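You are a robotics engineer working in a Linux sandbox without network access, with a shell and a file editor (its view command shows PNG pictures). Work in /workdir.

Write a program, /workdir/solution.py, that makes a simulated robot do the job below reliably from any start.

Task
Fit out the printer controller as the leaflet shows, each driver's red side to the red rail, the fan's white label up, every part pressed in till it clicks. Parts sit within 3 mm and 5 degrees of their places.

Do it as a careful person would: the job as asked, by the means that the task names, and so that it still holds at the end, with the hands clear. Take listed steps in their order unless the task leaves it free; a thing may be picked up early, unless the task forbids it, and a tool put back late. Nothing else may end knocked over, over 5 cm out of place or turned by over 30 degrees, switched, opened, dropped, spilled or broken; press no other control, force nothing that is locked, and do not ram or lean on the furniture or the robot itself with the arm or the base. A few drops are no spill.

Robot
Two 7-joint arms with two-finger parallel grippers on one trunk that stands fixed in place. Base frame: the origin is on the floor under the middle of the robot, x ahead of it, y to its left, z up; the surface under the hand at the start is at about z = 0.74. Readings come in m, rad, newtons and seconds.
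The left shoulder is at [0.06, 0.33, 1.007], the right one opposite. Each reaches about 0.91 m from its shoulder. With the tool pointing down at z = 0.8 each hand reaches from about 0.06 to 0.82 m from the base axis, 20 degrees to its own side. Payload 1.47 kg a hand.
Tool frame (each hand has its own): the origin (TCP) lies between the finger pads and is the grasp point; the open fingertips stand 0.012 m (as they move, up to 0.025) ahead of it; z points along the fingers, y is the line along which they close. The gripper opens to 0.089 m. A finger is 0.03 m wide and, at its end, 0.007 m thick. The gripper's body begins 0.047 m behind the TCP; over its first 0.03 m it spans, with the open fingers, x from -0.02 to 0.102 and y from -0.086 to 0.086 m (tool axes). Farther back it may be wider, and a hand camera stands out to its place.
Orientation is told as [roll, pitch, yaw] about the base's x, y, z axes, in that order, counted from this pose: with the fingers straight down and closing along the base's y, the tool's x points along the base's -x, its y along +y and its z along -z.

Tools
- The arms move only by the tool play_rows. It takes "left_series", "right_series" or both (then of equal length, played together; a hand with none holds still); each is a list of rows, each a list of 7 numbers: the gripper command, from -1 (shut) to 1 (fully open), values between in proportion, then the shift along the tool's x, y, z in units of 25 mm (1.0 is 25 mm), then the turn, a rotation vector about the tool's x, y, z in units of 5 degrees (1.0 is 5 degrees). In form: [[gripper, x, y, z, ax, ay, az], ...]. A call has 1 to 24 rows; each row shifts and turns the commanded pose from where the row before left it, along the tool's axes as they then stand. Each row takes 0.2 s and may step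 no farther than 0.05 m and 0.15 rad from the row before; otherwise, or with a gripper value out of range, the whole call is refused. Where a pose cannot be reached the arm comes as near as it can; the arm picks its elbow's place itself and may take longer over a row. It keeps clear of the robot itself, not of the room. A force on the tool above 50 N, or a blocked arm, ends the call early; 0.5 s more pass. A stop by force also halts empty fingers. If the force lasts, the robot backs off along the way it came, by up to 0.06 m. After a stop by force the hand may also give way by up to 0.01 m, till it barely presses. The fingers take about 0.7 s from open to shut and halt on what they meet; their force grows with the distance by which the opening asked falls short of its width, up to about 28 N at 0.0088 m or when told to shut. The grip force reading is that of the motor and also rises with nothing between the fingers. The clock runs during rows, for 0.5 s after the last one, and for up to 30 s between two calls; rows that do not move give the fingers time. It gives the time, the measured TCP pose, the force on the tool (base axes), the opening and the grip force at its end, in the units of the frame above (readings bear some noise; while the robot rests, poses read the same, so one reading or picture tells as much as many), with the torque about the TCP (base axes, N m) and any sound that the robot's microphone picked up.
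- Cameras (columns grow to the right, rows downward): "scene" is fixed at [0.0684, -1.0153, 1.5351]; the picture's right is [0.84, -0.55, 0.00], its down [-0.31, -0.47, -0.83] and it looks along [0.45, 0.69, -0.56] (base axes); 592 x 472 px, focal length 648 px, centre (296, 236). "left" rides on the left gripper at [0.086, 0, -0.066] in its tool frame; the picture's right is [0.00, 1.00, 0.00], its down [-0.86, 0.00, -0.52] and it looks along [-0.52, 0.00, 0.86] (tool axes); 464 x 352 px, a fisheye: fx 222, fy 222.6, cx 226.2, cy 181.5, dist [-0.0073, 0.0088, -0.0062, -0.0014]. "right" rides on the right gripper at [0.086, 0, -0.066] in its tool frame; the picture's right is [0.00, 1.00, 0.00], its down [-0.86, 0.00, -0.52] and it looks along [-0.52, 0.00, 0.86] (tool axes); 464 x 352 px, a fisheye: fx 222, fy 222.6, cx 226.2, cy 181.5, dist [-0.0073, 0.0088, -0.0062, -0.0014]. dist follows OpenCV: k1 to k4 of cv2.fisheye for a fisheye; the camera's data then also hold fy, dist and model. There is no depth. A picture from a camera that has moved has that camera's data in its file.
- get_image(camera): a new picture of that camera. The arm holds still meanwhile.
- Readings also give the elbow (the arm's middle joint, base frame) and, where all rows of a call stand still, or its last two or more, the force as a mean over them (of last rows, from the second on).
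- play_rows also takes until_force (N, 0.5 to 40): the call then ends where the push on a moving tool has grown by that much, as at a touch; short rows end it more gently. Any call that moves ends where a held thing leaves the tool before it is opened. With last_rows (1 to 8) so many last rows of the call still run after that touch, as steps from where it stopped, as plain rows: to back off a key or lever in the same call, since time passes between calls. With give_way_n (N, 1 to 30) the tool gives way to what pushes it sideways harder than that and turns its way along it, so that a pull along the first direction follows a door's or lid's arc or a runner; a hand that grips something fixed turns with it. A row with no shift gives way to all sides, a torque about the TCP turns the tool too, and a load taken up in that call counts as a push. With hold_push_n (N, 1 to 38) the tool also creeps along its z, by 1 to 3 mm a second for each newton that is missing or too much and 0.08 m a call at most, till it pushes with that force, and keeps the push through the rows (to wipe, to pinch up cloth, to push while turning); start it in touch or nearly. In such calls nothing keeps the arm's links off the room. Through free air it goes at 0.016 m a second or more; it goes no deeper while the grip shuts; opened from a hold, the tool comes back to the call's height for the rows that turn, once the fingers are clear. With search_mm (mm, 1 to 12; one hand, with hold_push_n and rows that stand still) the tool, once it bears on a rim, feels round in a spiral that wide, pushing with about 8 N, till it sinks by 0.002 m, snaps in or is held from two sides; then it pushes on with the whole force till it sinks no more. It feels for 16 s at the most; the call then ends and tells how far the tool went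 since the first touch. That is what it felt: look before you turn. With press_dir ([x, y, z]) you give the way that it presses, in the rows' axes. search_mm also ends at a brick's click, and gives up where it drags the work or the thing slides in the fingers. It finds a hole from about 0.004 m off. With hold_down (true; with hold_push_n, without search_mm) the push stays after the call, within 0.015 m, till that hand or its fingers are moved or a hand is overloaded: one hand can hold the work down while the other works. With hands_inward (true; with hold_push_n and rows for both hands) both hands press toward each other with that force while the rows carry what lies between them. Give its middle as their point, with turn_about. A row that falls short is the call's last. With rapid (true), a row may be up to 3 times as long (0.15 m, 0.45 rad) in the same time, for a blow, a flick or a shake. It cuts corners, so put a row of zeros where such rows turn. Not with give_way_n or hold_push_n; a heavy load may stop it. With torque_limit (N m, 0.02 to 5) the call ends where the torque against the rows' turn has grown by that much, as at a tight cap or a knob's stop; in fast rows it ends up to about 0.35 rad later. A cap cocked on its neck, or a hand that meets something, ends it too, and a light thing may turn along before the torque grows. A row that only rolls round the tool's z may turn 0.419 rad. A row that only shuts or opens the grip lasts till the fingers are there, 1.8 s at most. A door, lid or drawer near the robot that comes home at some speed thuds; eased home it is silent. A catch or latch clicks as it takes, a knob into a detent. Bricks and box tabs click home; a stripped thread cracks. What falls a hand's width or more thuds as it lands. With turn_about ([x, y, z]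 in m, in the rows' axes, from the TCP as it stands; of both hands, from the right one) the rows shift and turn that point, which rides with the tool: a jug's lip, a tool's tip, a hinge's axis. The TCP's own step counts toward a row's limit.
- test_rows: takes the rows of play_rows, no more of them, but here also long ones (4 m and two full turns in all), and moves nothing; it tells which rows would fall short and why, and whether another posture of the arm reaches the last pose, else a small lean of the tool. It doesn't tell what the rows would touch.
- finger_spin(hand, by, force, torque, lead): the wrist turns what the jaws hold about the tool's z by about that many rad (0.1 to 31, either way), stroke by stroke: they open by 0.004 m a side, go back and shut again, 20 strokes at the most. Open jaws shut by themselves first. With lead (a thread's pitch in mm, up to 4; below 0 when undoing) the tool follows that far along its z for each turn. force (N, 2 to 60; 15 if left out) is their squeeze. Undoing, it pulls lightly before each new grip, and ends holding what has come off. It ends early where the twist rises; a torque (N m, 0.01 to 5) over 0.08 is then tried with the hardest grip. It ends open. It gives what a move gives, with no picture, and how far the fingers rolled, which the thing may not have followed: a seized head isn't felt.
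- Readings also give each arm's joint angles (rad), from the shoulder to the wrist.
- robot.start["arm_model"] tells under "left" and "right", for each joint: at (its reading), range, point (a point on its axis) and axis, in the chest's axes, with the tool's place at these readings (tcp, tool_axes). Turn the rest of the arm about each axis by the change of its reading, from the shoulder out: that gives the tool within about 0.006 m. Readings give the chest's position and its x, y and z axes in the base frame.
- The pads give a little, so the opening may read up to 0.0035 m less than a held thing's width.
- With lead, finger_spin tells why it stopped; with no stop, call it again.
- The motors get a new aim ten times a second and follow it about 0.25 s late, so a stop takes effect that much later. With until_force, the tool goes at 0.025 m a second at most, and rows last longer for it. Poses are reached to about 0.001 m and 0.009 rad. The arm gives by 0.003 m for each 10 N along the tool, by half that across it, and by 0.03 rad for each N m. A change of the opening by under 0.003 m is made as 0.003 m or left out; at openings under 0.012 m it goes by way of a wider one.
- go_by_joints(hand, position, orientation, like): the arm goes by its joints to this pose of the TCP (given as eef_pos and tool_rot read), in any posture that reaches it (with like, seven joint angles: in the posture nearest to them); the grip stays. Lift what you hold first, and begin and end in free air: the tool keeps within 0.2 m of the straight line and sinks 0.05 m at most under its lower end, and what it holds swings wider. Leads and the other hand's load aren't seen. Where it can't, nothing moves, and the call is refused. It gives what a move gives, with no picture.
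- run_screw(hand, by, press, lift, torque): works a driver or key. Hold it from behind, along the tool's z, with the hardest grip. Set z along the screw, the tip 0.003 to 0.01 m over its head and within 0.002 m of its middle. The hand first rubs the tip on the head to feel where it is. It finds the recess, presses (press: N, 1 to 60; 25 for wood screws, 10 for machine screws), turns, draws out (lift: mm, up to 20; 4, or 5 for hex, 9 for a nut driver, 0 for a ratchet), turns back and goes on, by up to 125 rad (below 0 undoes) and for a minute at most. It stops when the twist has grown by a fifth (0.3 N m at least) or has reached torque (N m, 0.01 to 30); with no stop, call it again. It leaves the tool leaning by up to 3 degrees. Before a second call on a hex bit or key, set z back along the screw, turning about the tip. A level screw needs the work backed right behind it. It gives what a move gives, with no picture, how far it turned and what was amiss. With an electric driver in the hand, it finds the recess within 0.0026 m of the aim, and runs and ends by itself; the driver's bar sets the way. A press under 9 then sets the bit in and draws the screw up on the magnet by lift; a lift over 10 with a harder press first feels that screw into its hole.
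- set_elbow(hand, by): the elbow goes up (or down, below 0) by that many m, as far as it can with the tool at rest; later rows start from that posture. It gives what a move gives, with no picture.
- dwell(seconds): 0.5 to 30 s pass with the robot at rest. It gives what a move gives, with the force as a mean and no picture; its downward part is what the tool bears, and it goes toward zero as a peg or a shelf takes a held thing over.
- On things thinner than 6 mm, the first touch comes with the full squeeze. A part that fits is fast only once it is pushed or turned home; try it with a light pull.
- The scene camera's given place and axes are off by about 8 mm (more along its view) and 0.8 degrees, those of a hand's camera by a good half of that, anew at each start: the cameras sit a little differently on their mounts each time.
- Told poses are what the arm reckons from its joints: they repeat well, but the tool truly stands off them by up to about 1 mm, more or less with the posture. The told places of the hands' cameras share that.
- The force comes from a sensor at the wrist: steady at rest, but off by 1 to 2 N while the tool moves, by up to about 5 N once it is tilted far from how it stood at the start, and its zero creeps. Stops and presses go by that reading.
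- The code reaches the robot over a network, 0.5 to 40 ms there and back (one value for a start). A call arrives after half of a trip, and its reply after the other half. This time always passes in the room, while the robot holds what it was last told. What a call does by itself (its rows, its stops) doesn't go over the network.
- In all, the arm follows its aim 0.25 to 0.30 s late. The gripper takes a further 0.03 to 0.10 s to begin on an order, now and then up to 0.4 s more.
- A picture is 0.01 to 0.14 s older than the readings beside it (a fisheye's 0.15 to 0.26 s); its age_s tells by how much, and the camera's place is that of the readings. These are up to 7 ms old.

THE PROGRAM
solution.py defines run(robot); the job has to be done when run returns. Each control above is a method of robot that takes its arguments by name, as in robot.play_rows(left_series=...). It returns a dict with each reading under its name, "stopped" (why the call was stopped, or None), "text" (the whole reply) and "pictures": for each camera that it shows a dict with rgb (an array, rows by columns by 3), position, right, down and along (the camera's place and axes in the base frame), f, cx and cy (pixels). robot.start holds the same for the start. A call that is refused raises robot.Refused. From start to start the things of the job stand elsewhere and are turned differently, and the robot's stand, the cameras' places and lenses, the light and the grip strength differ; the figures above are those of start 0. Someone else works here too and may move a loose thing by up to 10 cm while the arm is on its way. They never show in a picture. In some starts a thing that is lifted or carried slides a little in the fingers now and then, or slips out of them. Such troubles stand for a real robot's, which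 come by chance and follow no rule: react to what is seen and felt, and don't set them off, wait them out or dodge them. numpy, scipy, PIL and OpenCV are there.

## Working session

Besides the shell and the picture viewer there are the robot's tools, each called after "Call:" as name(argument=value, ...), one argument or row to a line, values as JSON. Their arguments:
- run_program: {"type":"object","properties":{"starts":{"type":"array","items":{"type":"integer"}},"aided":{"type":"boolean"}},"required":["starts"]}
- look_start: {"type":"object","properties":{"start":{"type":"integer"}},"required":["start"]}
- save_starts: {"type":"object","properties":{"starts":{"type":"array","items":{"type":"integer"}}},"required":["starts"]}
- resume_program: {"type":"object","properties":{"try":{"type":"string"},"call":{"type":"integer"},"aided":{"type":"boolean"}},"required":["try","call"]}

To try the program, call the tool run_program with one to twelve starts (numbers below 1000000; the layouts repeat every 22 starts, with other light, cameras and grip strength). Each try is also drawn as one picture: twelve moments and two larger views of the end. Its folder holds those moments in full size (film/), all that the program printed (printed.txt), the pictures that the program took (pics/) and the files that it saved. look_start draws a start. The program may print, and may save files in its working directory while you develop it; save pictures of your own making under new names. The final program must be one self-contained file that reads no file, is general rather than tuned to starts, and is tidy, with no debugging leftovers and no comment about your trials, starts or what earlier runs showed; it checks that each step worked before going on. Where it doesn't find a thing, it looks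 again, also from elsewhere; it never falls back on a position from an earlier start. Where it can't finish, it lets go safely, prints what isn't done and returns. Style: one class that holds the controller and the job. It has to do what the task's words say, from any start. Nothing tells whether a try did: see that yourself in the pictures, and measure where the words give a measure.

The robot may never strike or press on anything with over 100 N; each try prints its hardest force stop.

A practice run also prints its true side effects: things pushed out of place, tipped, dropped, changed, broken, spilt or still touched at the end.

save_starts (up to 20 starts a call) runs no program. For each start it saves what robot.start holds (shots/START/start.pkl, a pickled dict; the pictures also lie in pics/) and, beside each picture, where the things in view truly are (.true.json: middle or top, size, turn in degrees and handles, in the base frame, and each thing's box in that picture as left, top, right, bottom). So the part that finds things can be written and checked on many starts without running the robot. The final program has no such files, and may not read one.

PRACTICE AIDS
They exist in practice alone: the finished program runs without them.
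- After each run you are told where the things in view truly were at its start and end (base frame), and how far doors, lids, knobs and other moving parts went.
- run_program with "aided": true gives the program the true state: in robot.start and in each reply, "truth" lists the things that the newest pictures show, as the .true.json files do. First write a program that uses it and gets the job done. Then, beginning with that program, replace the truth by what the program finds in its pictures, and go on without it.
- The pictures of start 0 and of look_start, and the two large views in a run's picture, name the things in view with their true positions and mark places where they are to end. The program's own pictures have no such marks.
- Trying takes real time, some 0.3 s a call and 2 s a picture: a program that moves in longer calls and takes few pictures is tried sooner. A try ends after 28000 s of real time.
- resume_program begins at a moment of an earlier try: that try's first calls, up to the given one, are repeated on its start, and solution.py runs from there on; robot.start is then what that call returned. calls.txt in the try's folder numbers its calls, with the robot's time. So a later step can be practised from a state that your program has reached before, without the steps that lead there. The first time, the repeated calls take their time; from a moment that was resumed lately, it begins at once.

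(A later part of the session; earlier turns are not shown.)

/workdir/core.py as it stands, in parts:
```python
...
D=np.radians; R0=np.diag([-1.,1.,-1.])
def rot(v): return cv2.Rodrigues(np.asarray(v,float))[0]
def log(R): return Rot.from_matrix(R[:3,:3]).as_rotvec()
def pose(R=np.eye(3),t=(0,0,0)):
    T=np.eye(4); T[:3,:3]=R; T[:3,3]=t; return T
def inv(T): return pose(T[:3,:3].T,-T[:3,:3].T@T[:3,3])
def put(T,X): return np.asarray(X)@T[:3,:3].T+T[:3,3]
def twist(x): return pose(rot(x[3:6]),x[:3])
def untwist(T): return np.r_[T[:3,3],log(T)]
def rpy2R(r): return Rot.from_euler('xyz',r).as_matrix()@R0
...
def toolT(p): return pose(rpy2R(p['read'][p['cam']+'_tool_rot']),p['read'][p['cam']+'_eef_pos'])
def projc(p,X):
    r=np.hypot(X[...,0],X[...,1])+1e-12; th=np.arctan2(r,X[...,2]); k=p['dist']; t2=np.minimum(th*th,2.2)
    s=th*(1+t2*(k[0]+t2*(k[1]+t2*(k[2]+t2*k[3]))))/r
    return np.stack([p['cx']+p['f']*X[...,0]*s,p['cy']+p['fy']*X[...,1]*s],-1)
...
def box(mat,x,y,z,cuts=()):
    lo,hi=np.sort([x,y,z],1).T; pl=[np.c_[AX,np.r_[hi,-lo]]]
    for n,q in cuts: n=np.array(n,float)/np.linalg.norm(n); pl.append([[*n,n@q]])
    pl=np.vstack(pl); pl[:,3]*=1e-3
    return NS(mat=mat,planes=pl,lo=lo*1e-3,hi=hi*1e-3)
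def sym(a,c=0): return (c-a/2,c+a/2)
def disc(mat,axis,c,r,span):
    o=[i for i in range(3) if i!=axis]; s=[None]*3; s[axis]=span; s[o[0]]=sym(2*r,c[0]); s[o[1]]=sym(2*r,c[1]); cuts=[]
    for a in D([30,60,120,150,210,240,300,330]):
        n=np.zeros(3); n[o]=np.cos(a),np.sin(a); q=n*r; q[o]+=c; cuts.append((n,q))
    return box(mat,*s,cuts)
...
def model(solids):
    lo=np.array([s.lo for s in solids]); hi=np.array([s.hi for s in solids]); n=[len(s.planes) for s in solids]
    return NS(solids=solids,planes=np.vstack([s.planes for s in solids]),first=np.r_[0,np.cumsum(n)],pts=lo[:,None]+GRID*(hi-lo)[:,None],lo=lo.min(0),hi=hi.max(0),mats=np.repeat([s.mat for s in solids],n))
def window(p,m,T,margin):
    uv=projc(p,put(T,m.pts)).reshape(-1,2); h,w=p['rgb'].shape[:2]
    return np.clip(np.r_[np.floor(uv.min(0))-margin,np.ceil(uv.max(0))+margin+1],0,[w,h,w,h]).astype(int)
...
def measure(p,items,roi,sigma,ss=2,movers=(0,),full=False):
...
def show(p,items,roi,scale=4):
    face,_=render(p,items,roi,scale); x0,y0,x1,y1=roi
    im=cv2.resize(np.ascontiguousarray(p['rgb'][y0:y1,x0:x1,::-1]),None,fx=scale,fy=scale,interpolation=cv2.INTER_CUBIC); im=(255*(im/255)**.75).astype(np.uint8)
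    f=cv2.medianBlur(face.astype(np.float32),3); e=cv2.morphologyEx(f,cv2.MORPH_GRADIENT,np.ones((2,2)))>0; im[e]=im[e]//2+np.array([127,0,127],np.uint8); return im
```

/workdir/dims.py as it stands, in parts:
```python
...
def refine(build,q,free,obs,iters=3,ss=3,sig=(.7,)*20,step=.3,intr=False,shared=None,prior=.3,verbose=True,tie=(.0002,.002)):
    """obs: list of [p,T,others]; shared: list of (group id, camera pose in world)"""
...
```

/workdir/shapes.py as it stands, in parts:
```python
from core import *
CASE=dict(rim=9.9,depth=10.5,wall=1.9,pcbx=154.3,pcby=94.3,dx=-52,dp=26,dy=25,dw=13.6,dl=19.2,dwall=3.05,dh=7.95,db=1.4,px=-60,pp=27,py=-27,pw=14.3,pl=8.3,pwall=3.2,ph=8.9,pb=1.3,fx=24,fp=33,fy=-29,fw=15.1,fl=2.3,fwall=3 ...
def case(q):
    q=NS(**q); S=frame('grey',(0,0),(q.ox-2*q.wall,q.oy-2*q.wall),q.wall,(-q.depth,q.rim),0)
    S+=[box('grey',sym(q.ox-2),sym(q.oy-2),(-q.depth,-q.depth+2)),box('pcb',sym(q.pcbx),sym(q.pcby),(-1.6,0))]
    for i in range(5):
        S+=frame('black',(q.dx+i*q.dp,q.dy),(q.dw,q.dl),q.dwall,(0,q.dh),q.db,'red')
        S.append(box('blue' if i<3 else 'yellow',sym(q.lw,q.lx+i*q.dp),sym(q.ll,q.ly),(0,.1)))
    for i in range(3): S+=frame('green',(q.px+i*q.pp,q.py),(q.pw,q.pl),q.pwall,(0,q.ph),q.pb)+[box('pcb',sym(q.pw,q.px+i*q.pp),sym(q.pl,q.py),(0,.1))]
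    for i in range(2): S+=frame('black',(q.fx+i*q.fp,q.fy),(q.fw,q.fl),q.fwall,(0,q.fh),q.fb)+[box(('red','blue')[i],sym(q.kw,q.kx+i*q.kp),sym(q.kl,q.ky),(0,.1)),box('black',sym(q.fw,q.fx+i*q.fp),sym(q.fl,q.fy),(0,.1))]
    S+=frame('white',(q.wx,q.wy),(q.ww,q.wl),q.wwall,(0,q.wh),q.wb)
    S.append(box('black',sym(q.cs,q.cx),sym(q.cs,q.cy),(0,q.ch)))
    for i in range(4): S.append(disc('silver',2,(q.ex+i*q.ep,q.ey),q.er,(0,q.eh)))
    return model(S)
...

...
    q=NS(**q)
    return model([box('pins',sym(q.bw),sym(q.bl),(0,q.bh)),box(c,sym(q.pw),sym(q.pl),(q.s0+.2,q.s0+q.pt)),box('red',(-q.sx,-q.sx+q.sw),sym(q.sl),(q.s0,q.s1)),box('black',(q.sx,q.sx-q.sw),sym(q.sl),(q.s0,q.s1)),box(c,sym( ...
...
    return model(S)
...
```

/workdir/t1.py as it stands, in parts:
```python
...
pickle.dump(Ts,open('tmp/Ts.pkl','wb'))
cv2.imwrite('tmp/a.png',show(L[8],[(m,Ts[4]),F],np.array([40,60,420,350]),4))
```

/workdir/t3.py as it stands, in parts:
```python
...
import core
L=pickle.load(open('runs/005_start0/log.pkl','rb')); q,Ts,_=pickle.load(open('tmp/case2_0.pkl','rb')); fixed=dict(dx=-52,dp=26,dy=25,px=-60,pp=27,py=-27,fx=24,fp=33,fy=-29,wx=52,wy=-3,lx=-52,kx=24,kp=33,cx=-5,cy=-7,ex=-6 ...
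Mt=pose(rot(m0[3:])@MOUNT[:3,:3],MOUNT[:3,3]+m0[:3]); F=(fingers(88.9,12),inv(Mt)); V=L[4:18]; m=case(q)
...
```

```bash
cd /workdir; export OMP_NUM_THREADS=1 OPENBLAS_NUM_THREADS=1
python3 - <<'E'
s=open('shapes.py').read()
a=s.index('CASE=');b=s.index('def case')
s=s[:a]+"""CASE=dict(rim=9.9,depth=10.5,wall=1.9,pcbx=154.3,pcby=94.3,dx=-52,dp=26,dy=25,dw=13.6,dl=19.2,dwall=3.05,dh=7.95,db=1.4,px=-60,pp=27,py=-27,pw=14.3,pl=8.3,pwall=3.2,ph=8.9,pb=1.3,fx=24,fp=33,fy=-29,fw=15.1,fl=2.3,fwall=3.05,fh=7.8,fb=1.2,wx=52,wy=-3,ww=20.6,wl=2.4,wwall=3.1,wh=7.9,wb=1.2,lx=-52,ly=8.85,lw=19.3,ll=6.3,kx=24,kp=33,ky=-40.2,kw=21,kl=6.4,cx=-5,cy=-7,cs=13.5,ch=1.7,ex=-62,ep=11,ey=-6,er=3.1,eh=5.2,ox=168.1,oy=108.2)
"""+s[b:]+'''
DRV=dict(bw=13.,bl=18.6,bh=7.5,pw=15.2,pl=20.4,pt=2.,sx=8.4,sw=3.5,sl=20.6,s0=7.5,s1=11.2,hw=11.5,hl=14.,top=23.)
def driver(q,c='blue'):
    q=NS(**q)
    return model([box('pins',sym(q.bw),sym(q.bl),(0,q.bh)),box(c,sym(q.pw),sym(q.pl),(q.s0+.2,q.s0+q.pt)),box('red',(-q.sx,-q.sx+q.sw),sym(q.sl),(q.s0,q.s1)),box('black',(q.sx,q.sx-q.sw),sym(q.sl),(q.s0,q.s1)),box(c,sym(q.hw),sym(q.hl),(q.bh,q.top))])
PLUG=dict(nw=14.,nl=8.,nh=8.5,bw=18.,bl=12.,top=23.,sx=4.3,sz=17.,sr=2.2,sy=6.6,hx=4.3,hw=4.5,hl=4.5)
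def plug(q):
    q=NS(**q); S=[box('green',sym(q.nw),sym(q.nl),(0,q.nh+1)),box('green',sym(q.bw),sym(q.bl),(q.nh,q.top))]
    for s in(-1,1): S+=[disc('dark',1,(s*q.sx,q.sz),q.sr,sym(2*q.sy)),box('dark',sym(q.hw,s*q.hx),sym(q.hl),(q.top-1,q.top+.1))]
    return model(S)
FUSE=dict(nw=14.6,nl=1.8,nh=7.,bw=19.,bl=5.,top=20.)
def fuse(q,c='red'):
    q=NS(**q); return model([box('silver',sym(q.nw),sym(q.nl),(0,q.nh+1)),box(c,sym(q.bw),sym(q.bl),(q.nh,q.top))])
def rest(m,upv,yaw,xy,z):
    upv=np.array(upv,float)/np.linalg.norm(upv); ax=np.cross(upv,[0,0,1.]); n=np.linalg.norm(ax)
    R=rot([0,0,yaw])@(rot(ax/n*np.arctan2(n,upv[2])) if n>1e-6 else rot([0,np.pi*(upv[2]<0),0]))
    c=R@(m.lo+m.hi)/2; return pose(R,[xy[0]-c[0],xy[1]-c[1],z-(m.pts@R[2]).min()])
'''
open('shapes.py','w').write(s)
E
cat > t4.py <<'E'
from shapes import *
from dims import refine
L=pickle.load(open('runs/005_start0/log.pkl','rb')); _,_,Mt=pickle.load(open('tmp/case3_0.pkl','rb'))
def fitw(views,m,W,sig=(3,3,2,2,1.5,1.5,1,1,.7,.7),others=()):
    for s in sig:
        H=np.diag([3e4]*3+[3]*3).astype(float); g=np.zeros(6)
        for p,C in views:
            T=inv(C)@W; (h,b),=measure(p,[(m,T)]+[(a,inv(C)@x) for a,x in others],window(p,m,T,10),s); H+=h; g+=b
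        W=W@twist(np.linalg.solve(H,g)*1.2)
    return W
if __name__=='__main__':
  s13,c13=np.sin(D(13)),np.cos(D(13))
  G=[(driver,DRV,range(18,22),(c13,0,-s13),35+180,(.462,-.241),.74),(driver,DRV,range(22,27),(c13,0,-s13),163+180,(.614,-.224),.752),
     (plug,PLUG,range(27,30),(0,0,-1),-6,(.653,-.437),.74),(plug,PLUG,(30,31),(0,1,0),13,(.751,-.383),.752),(plug,PLUG,(32,),(0,1,0),-57,(.764,-.257),.752)]
  ims=[];O={driver:[],plug:[]};SH={driver:[],plug:[]}
  for gi,(b,q,ids,upv,yaw,xy,z) in enumerate(G):
    m=b(q); V=[(L[i],toolT(L[i])@Mt) for i in ids]
    W0=rest(m,upv,D(yaw),np.add(xy,[.001,-.001]),z); W=fitw(V,m,W0); print(gi,(untwist(inv(W0)@W)*[1e3,1e3,1e3,57,57,57]).round(1))
    for p,C in V: O[b].append([p,inv(C)@W,[]]); SH[b].append((gi,C))
  qd=refine(driver,DRV,list(DRV),O[driver],iters=10,shared=SH[driver],verbose=False)
  qp=refine(plug,PLUG,list(PLUG),O[plug],iters=10,shared=SH[plug],verbose=False)
  for b,q in((driver,qd),(plug,qp)):
    for p,T,_ in O[b]:
        m=b(q); c=projc(p,put(T,(m.lo+m.hi)/2)).astype(int); ims.append(show(p,[(m,T)],np.r_[c-32,c+32],5))
  cv2.imwrite('tmp/a.png',np.vstack([np.hstack(ims[i:i+5]) for i in range(0,15,5)]))
E
time python3 t4.py
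```

```text
0 [-0.9 -0.8 -1.4 -0.2 -0.7  0.4]
1 [-0.4 -0.5  0.2 -0.4 -0.2  0.9]
2 [ 1.2 -0.5  1.9  0.1 -0.2 -0.4]
3 [-0.5 -1.1 -0.5 -2.  -0.7 -0.4]
4 [ 0.1 -4.  -1.4 -1.7 -0.1 -0.3]
{'bw': 13.23, 'bl': 18.79, 'bh': 5.91, 'pw': 15.08, 'pl': 20.59, 'pt': 3.47, 'sx': 8.13, 'sw': 3.73, 'sl': 20.67, 's0': 5.36, 's1': 9.32, 'hw': 10.64, 'hl': 13.82, 'top': 22.19}
{'nw': 13.7, 'nl': 7.82, 'nh': 8.15, 'bw': 17.18, 'bl': 12.58, 'top': 22.49, 'sx': 4.02, 'sz': 15.81, 'sr': 2.01, 'sy': 8.03, 'hx': 4.08, 'hw': 4.32, 'hl': 4.14}
real	0m7.121s
user	0m6.509s
sys	0m0.537s
```

View /workdir/tmp/a.png

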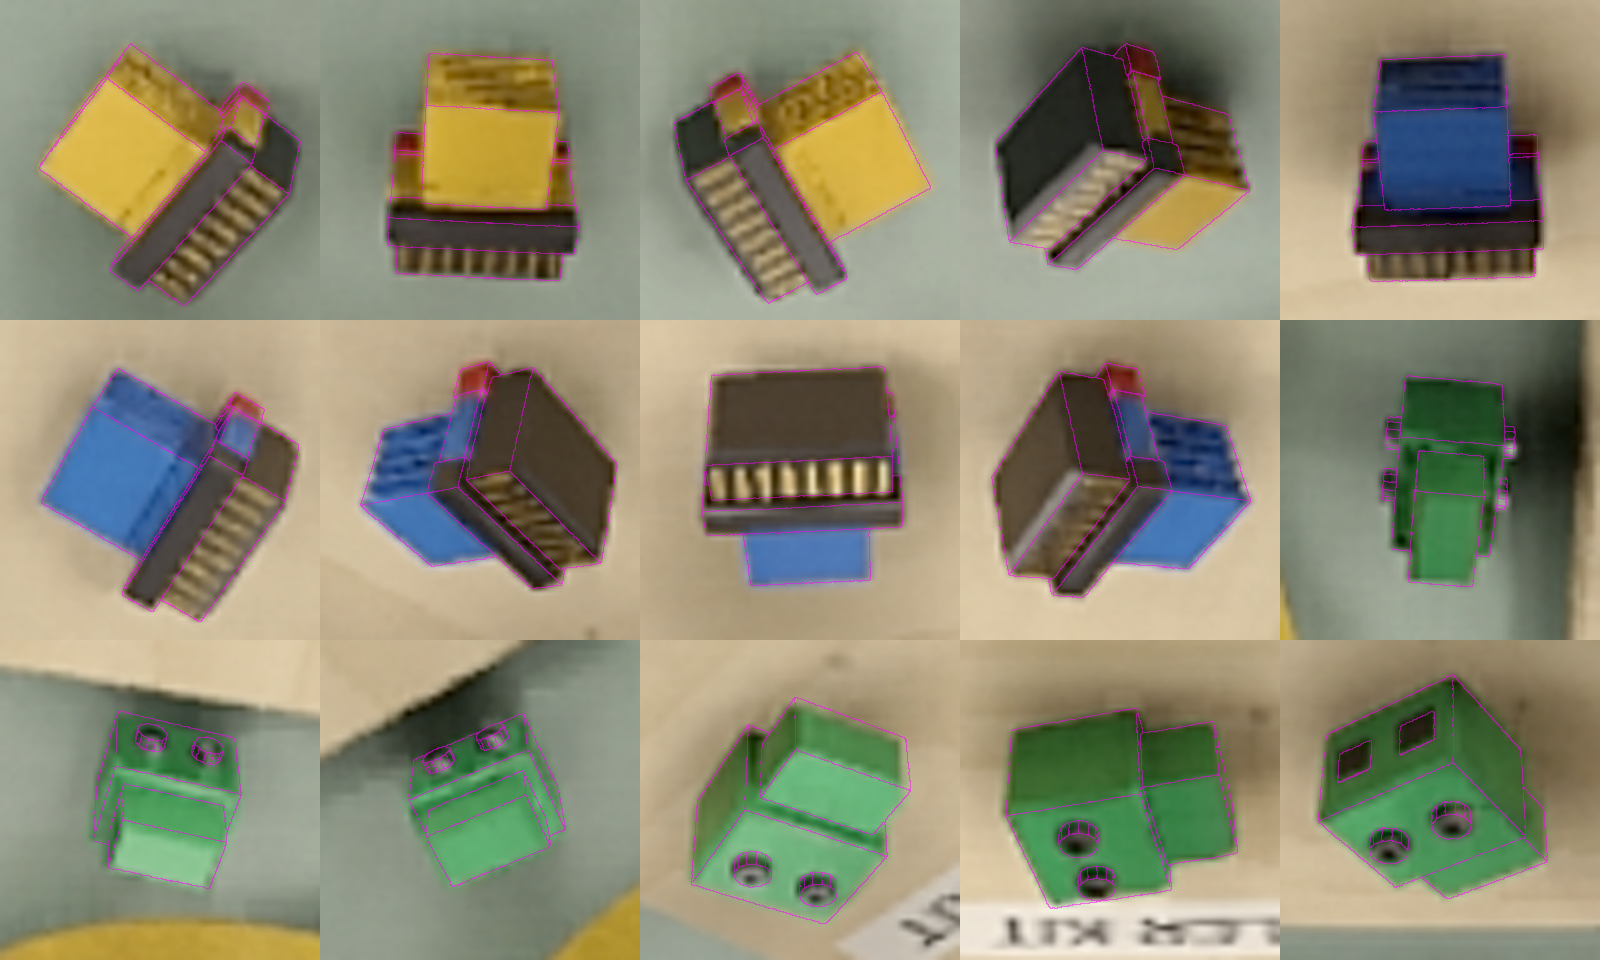

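```bash
cd /workdir; export OMP_NUM_THREADS=1 OPENBLAS_NUM_THREADS=1; python3 - <<'E'
s=open('shapes.py').read()
import re
s=re.sub(r"DRV=dict\(.*\)","DRV=dict(bw=13.2,bl=18.8,bh=5.9,pw=15.1,pl=20.6,pt=3.45,sx=8.2,sw=3.7,sl=20.7,s0=5.45,s1=9.4,hw=10.7,hl=13.9,top=22.3)",s)
s=re.sub(r"PLUG=dict\(.*\)","PLUG=dict(nw=13.8,nl=7.85,nh=8.2,bw=17.3,bl=12.7,top=22.6,sx=4.05,sz=15.9,sr=2.,sy=8.,hx=4.1,hw=4.3,hl=4.2)",s)
open('shapes.py','w').write(s)
from shapes import *
L=pickle.load(open('runs/005_start0/log.pkl','rb'))
S=np.array([L[i]['rgb'] for i in range(18,27)]).astype(np.float32)
im=np.median(S,0)[220:352,20:440,::-1]; im=cv2.resize(im,None,fx=4.4,fy=4.4,interpolation=cv2.INTER_CUBIC)
im2=L[22]['rgb'][220:352,20:440,::-1]; im2=cv2.resize(im2,None,fx=4.4,fy=4.4,interpolation=cv2.INTER_CUBIC)
cv2.imwrite('tmp/a.png',255*(np.clip(np.vstack([im,im2]),0,255)/255)**.55)
E
```

```text
[ WARN:0@0.267] global loadsave.cpp:1063 imwrite_ Unsupported depth image for selected encoder is fallbacked to CV_8U.
```

View /workdir/tmp/a.png

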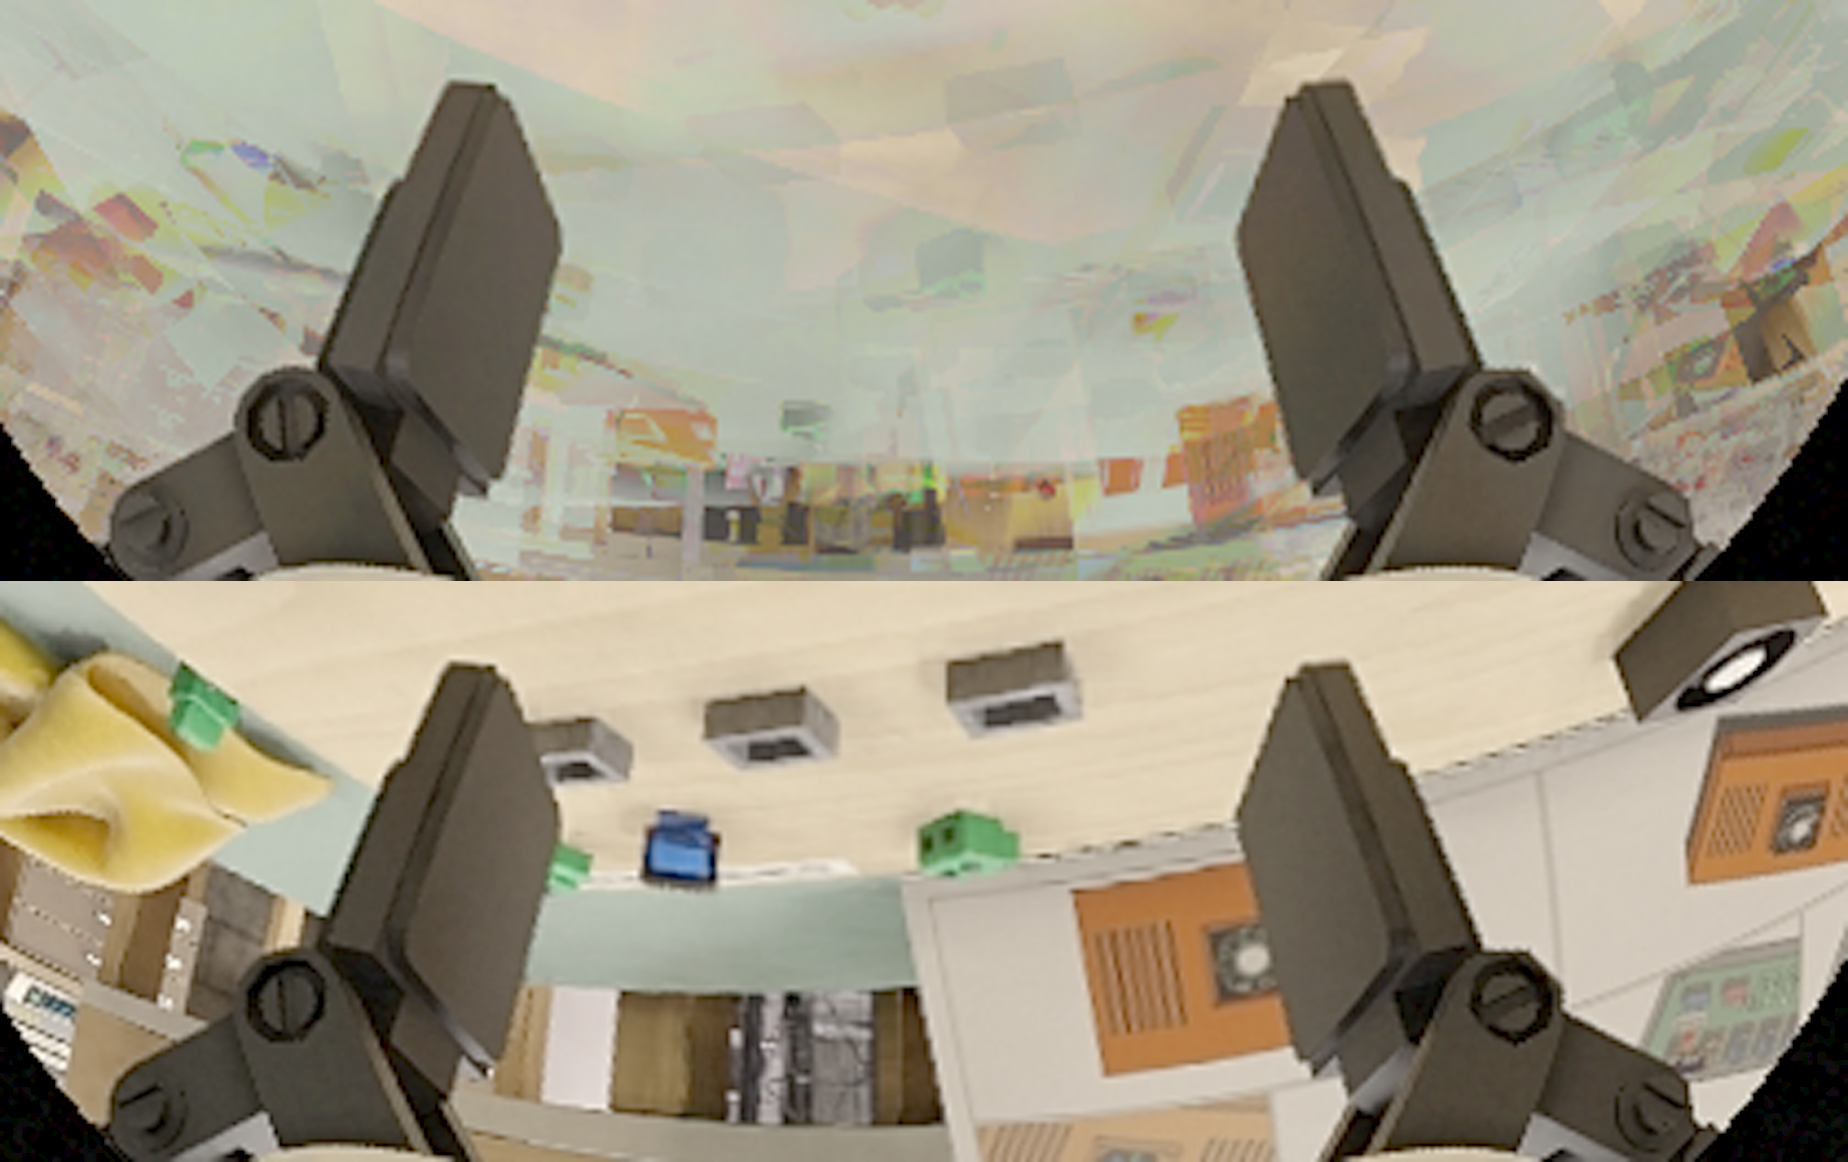

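```bash
cd /workdir; export OMP_NUM_THREADS=1 OPENBLAS_NUM_THREADS=1; cat > kin.py <<'E'
from core import *
class Kin:
    def __init__(s,start,h):
        a=start['arm_model'][h]; C=pose(np.array(start['chest axes']).T,start['chest position'])
        s.at=np.array(a['at']); s.lim=np.array(a['range']); s.p=put(C,a['point']); s.w=np.array(a['axis'])@C[:3,:3].T; s.w/=np.linalg.norm(s.w,axis=1)[:,None]
        s.T=C@pose(np.array(a['tool_axes']).T,a['tcp'])
    def fk(s,q):
        R=np.eye(3); t=np.zeros(3); P=[];W=[]
        for p,w,d in zip(s.p,s.w,q-s.at):
            P.append(R@p+t); W.append(R@w); r=rot(w*d); t=t+R@(p-r@p); R=R@r
        return pose(R,t)@s.T,np.array(P),np.array(W)
    def ik(s,T,q,n=40,pref=None):
        q=np.array(q,float)
        for i in range(n):
            A,P,W=s.fk(q); e=np.r_[T[:3,3]-A[:3,3],.3*log(T[:3,:3]@A[:3,:3].T)]; J=np.r_[np.cross(W,A[:3,3]-P).T,.3*W.T]
            Ji=J.T@np.linalg.inv(J@J.T+1e-4*np.eye(6)); d=Ji@e
            if pref is not None and i<n-5: d+=(np.eye(7)-Ji@J)@((pref-q)*[.3,0,.5,0,.1,0,0])
            q=np.clip(q+d*min(1,.4/(abs(d).max()+1e-9)),s.lim[:,0]+.03,s.lim[:,1]-.03)
        return q,np.linalg.norm(e),np.linalg.svd(J)[1][-1],P
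def aim(p,yaw,tilt): return pose(rpy2R([0,D(tilt),D(yaw)]),p)
if __name__=='__main__':
    st=pickle.load(open('shots/5/start.pkl','rb'))
    L=pickle.load(open('runs/005_start0/log.pkl','rb'))
    K={h:Kin(st,h) for h in('left','right')}
    for p in L[4::7]:
        h=p['cam']; print((untwist(inv(toolT(p))@K[h].fk(np.array(p['read'][h+'_joint angles']))[0])*[1e3,1e3,1e3,57,57,57]).round(1),p['read'][h+'_joint angles'])
    k=K['right']
    for spot in([.38,-.1,.77],[.38,-.25,.77],[.45,-.1,.77]):
      for yaw in(-30,-60,-90,-120,-150,-180):
        o=[]
        for tilt in(38,0,-58):
            pref=np.array([np.arctan2(spot[1]+.33,spot[0]-.06),.3,0,1.8,0,1,0]); q0=pref.copy(); q0[6]=-2.7-D(yaw)
            q,e,sv,P=k.ik(aim(spot,yaw,-tilt),q0,pref=pref); o.append('%s e%.3f s%.3f'%(q.round(1),e,sv))
        print(spot,yaw,*o)
E
python3 kin.py
```

```text
[ 0.3  0.2  0.2  0.   0.  -0.1] [1.168, 0.412, -0.712, 2.051, 0.379, 0.801, -2.915]
[-0.8 -0.1  0.3  0.1 -0.1  0.2] [1.426, 0.733, -1.023, 1.859, 0.529, 1.086, -1.04]
[-0.6 -0.4 -0.  -0.  -0.1 -0.1] [1.674, 0.579, -1.379, 2.468, 0.89, 0.763, -0.044]
[ 0.1  0.5  0.1  0.   0.  -0. ] [1.129, 0.855, -1.103, 1.857, 0.899, 1.037, -0.009]
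[ 0.7 -0.5  0.1  0.1  0.  -0. ] [-0.218, 0.935, 0.485, 1.299, -0.585, 0.777, -2.723]
[ 0.5  0.   0.1 -0.1  0.1  0.1] [-0.44, 1.534, 1.602, 1.66, -1.55, 1.426, -3.063]
[ 0.5 -0.5  0.1  0.1  0.1  0. ] [0.253, 1.288, 1.616, 0.342, -1.682, 1.606, -2.56]
[0.38, -0.1, 0.77] -30 [ 0.8  0.2  0.1  2.5 -1.2  0.7 -0.7] e0.000 s0.101 [ 0.6  0.2  0.   2.5  0.   0.5 -2. ] e0.000 s0.092 [ 0.3  0.7 -0.1  1.9  0.7  1.5 -2.8] e0.000 s0.127
[0.38, -0.1, 0.77] -60 [ 0.8  0.3  0.1  2.3 -0.8  1.  -0.6] e0.000 s0.133 [ 0.6  0.2  0.   2.5  0.   0.5 -1.5] e0.000 s0.092 [ 0.3  0.5 -0.1  2.3  1.1  1.2 -2.8] e0.000 s0.140
[0.38, -0.1, 0.77] -90 [ 0.8  0.5  0.1  2.1 -0.5  1.2 -0.4] e0.000 s0.129 [ 0.6  0.2  0.   2.5  0.   0.5 -0.9] e0.000 s0.092 [ 0.3  0.3 -0.1  2.6  1.6  1.  -2.8] e0.000 s0.127
[0.38, -0.1, 0.77] -120 [ 0.7  0.6  0.   1.9 -0.2  1.3 -0.2] e0.000 s0.121 [ 0.6  0.2  0.   2.5  0.   0.5 -0.4] e0.000 s0.092 [ 0.5  0.2 -0.1  2.8  2.4  0.9 -3. ] e0.000 s0.104
[0.38, -0.1, 0.77] -150 [ 0.6  0.6 -0.   1.9  0.   1.4  0. ] e0.000 s0.119 [0.6 0.2 0.  2.5 0.  0.5 0.1] e0.000 s0.092 [ 0.7  0.8  0.   2.9  0.2 -1.5  0.1] e0.000 s0.096
[0.38, -0.1, 0.77] -180 [ 0.5  0.5 -0.   2.   0.3  1.3  0.3] e0.000 s0.124 [0.6 0.2 0.  2.5 0.  0.5 0.6] e0.000 s0.092 [ 0.8  0.2  0.1  2.7 -2.1  0.9  2.9] e0.000 s0.110
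[0.38, -0.25, 0.77] -30 [ 0.4 -0.   0.1  2.8 -1.7  0.5 -0.6] e0.000 s0.070 [ 0.2 -0.   0.   2.8  0.   0.4 -2.4] e0.000 s0.081 [ 0.   0.6 -0.1  2.   0.4  1.5 -2.9] e0.000 s0.131
[0.38, -0.25, 0.77] -60 [ 0.5  0.1  0.1  2.7 -1.1  0.8 -0.6] e0.000 s0.105 [ 0.2 -0.   0.   2.8  0.   0.4 -1.8] e0.000 s0.081 [-0.1  0.5 -0.1  2.2  0.8  1.4 -2.9] e0.000 s0.140
[0.38, -0.25, 0.77] -90 [ 0.5  0.2  0.1  2.5 -0.7  1.  -0.5] e0.000 s0.140 [ 0.2 -0.   0.   2.8  0.   0.4 -1.3] e0.000 s0.081 [-0.1  0.3 -0.2  2.5  1.2  1.2 -2.9] e0.000 s0.140
[0.38, -0.25, 0.77] -120 [ 0.4  0.3  0.1  2.3 -0.4  1.1 -0.3] e0.000 s0.138 [ 0.2 -0.   0.   2.8  0.   0.4 -0.8] e0.000 s0.081 [-0.1  0.2 -0.2  2.8  1.7  1.  -2.9] e0.000 s0.109
[0.38, -0.25, 0.77] -150 [ 0.3  0.4  0.   2.1 -0.1  1.2 -0.1] e0.000 s0.134 [ 0.2 -0.   0.   2.8  0.   0.4 -0.3] e0.000 s0.081 [-0.   0.9 -0.1  3.  -0.6 -1.6 -0.3] e0.015 s0.081
[0.38, -0.25, 0.77] -180 [ 0.2  0.4 -0.   2.1  0.1  1.2  0.1] e0.000 s0.134 [ 0.2 -0.   0.   2.8  0.   0.4  0.2] e0.000 s0.081 [-0.8 -2.   2.2  3.1 -0.3 -1.2  2.4] e0.014 s0.066
[0.45, -0.1, 0.77] -30 [ 0.7  0.3  0.   2.4 -1.3  0.7 -0.8] e0.000 s0.097 [ 0.5  0.3  0.   2.3 -0.   0.5 -2.1] e0.000 s0.109 [ 0.3  0.8 -0.1  1.6  0.6  1.6 -2.7] e0.000 s0.108
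[0.45, -0.1, 0.77] -60 [ 0.7  0.4  0.1  2.1 -0.8  1.  -0.7] e0.000 s0.128 [ 0.5  0.3  0.   2.3 -0.   0.5 -1.6] e0.000 s0.109 [ 0.2  0.6 -0.1  2.   1.   1.3 -2.7] e0.000 s0.131
[0.45, -0.1, 0.77] -90 [ 0.7  0.6  0.   1.9 -0.5  1.2 -0.5] e0.000 s0.119 [ 0.5  0.3  0.   2.3 -0.   0.5 -1. ] e0.000 s0.109 [ 0.3  0.4 -0.1  2.4  1.5  1.  -2.7] e0.000 s0.131
[0.45, -0.1, 0.77] -120 [ 0.6  0.7  0.   1.6 -0.3  1.4 -0.3] e0.000 s0.106 [ 0.5  0.3  0.   2.3  0.   0.5 -0.5] e0.000 s0.109 [ 0.4  0.3 -0.1  2.6  2.3  0.8 -2.9] e0.000 s0.108
[0.45, -0.1, 0.77] -150 [ 0.5  0.8 -0.   1.6  0.   1.5  0. ] e0.000 s0.100 [0.5 0.3 0.  2.3 0.  0.5 0. ] e0.000 s0.109 [ 0.5  0.7  0.   2.7  0.  -1.3  0. ] e0.000 s0.111
[0.45, -0.1, 0.77] -180 [ 0.4  0.7 -0.   1.6  0.3  1.4  0.3] e0.000 s0.106 [0.5 0.3 0.  2.3 0.  0.5 0.5] e0.000 s0.109 [ 0.7  0.3  0.1  2.6 -2.2  0.8  2.9] e0.000 s0.108
```

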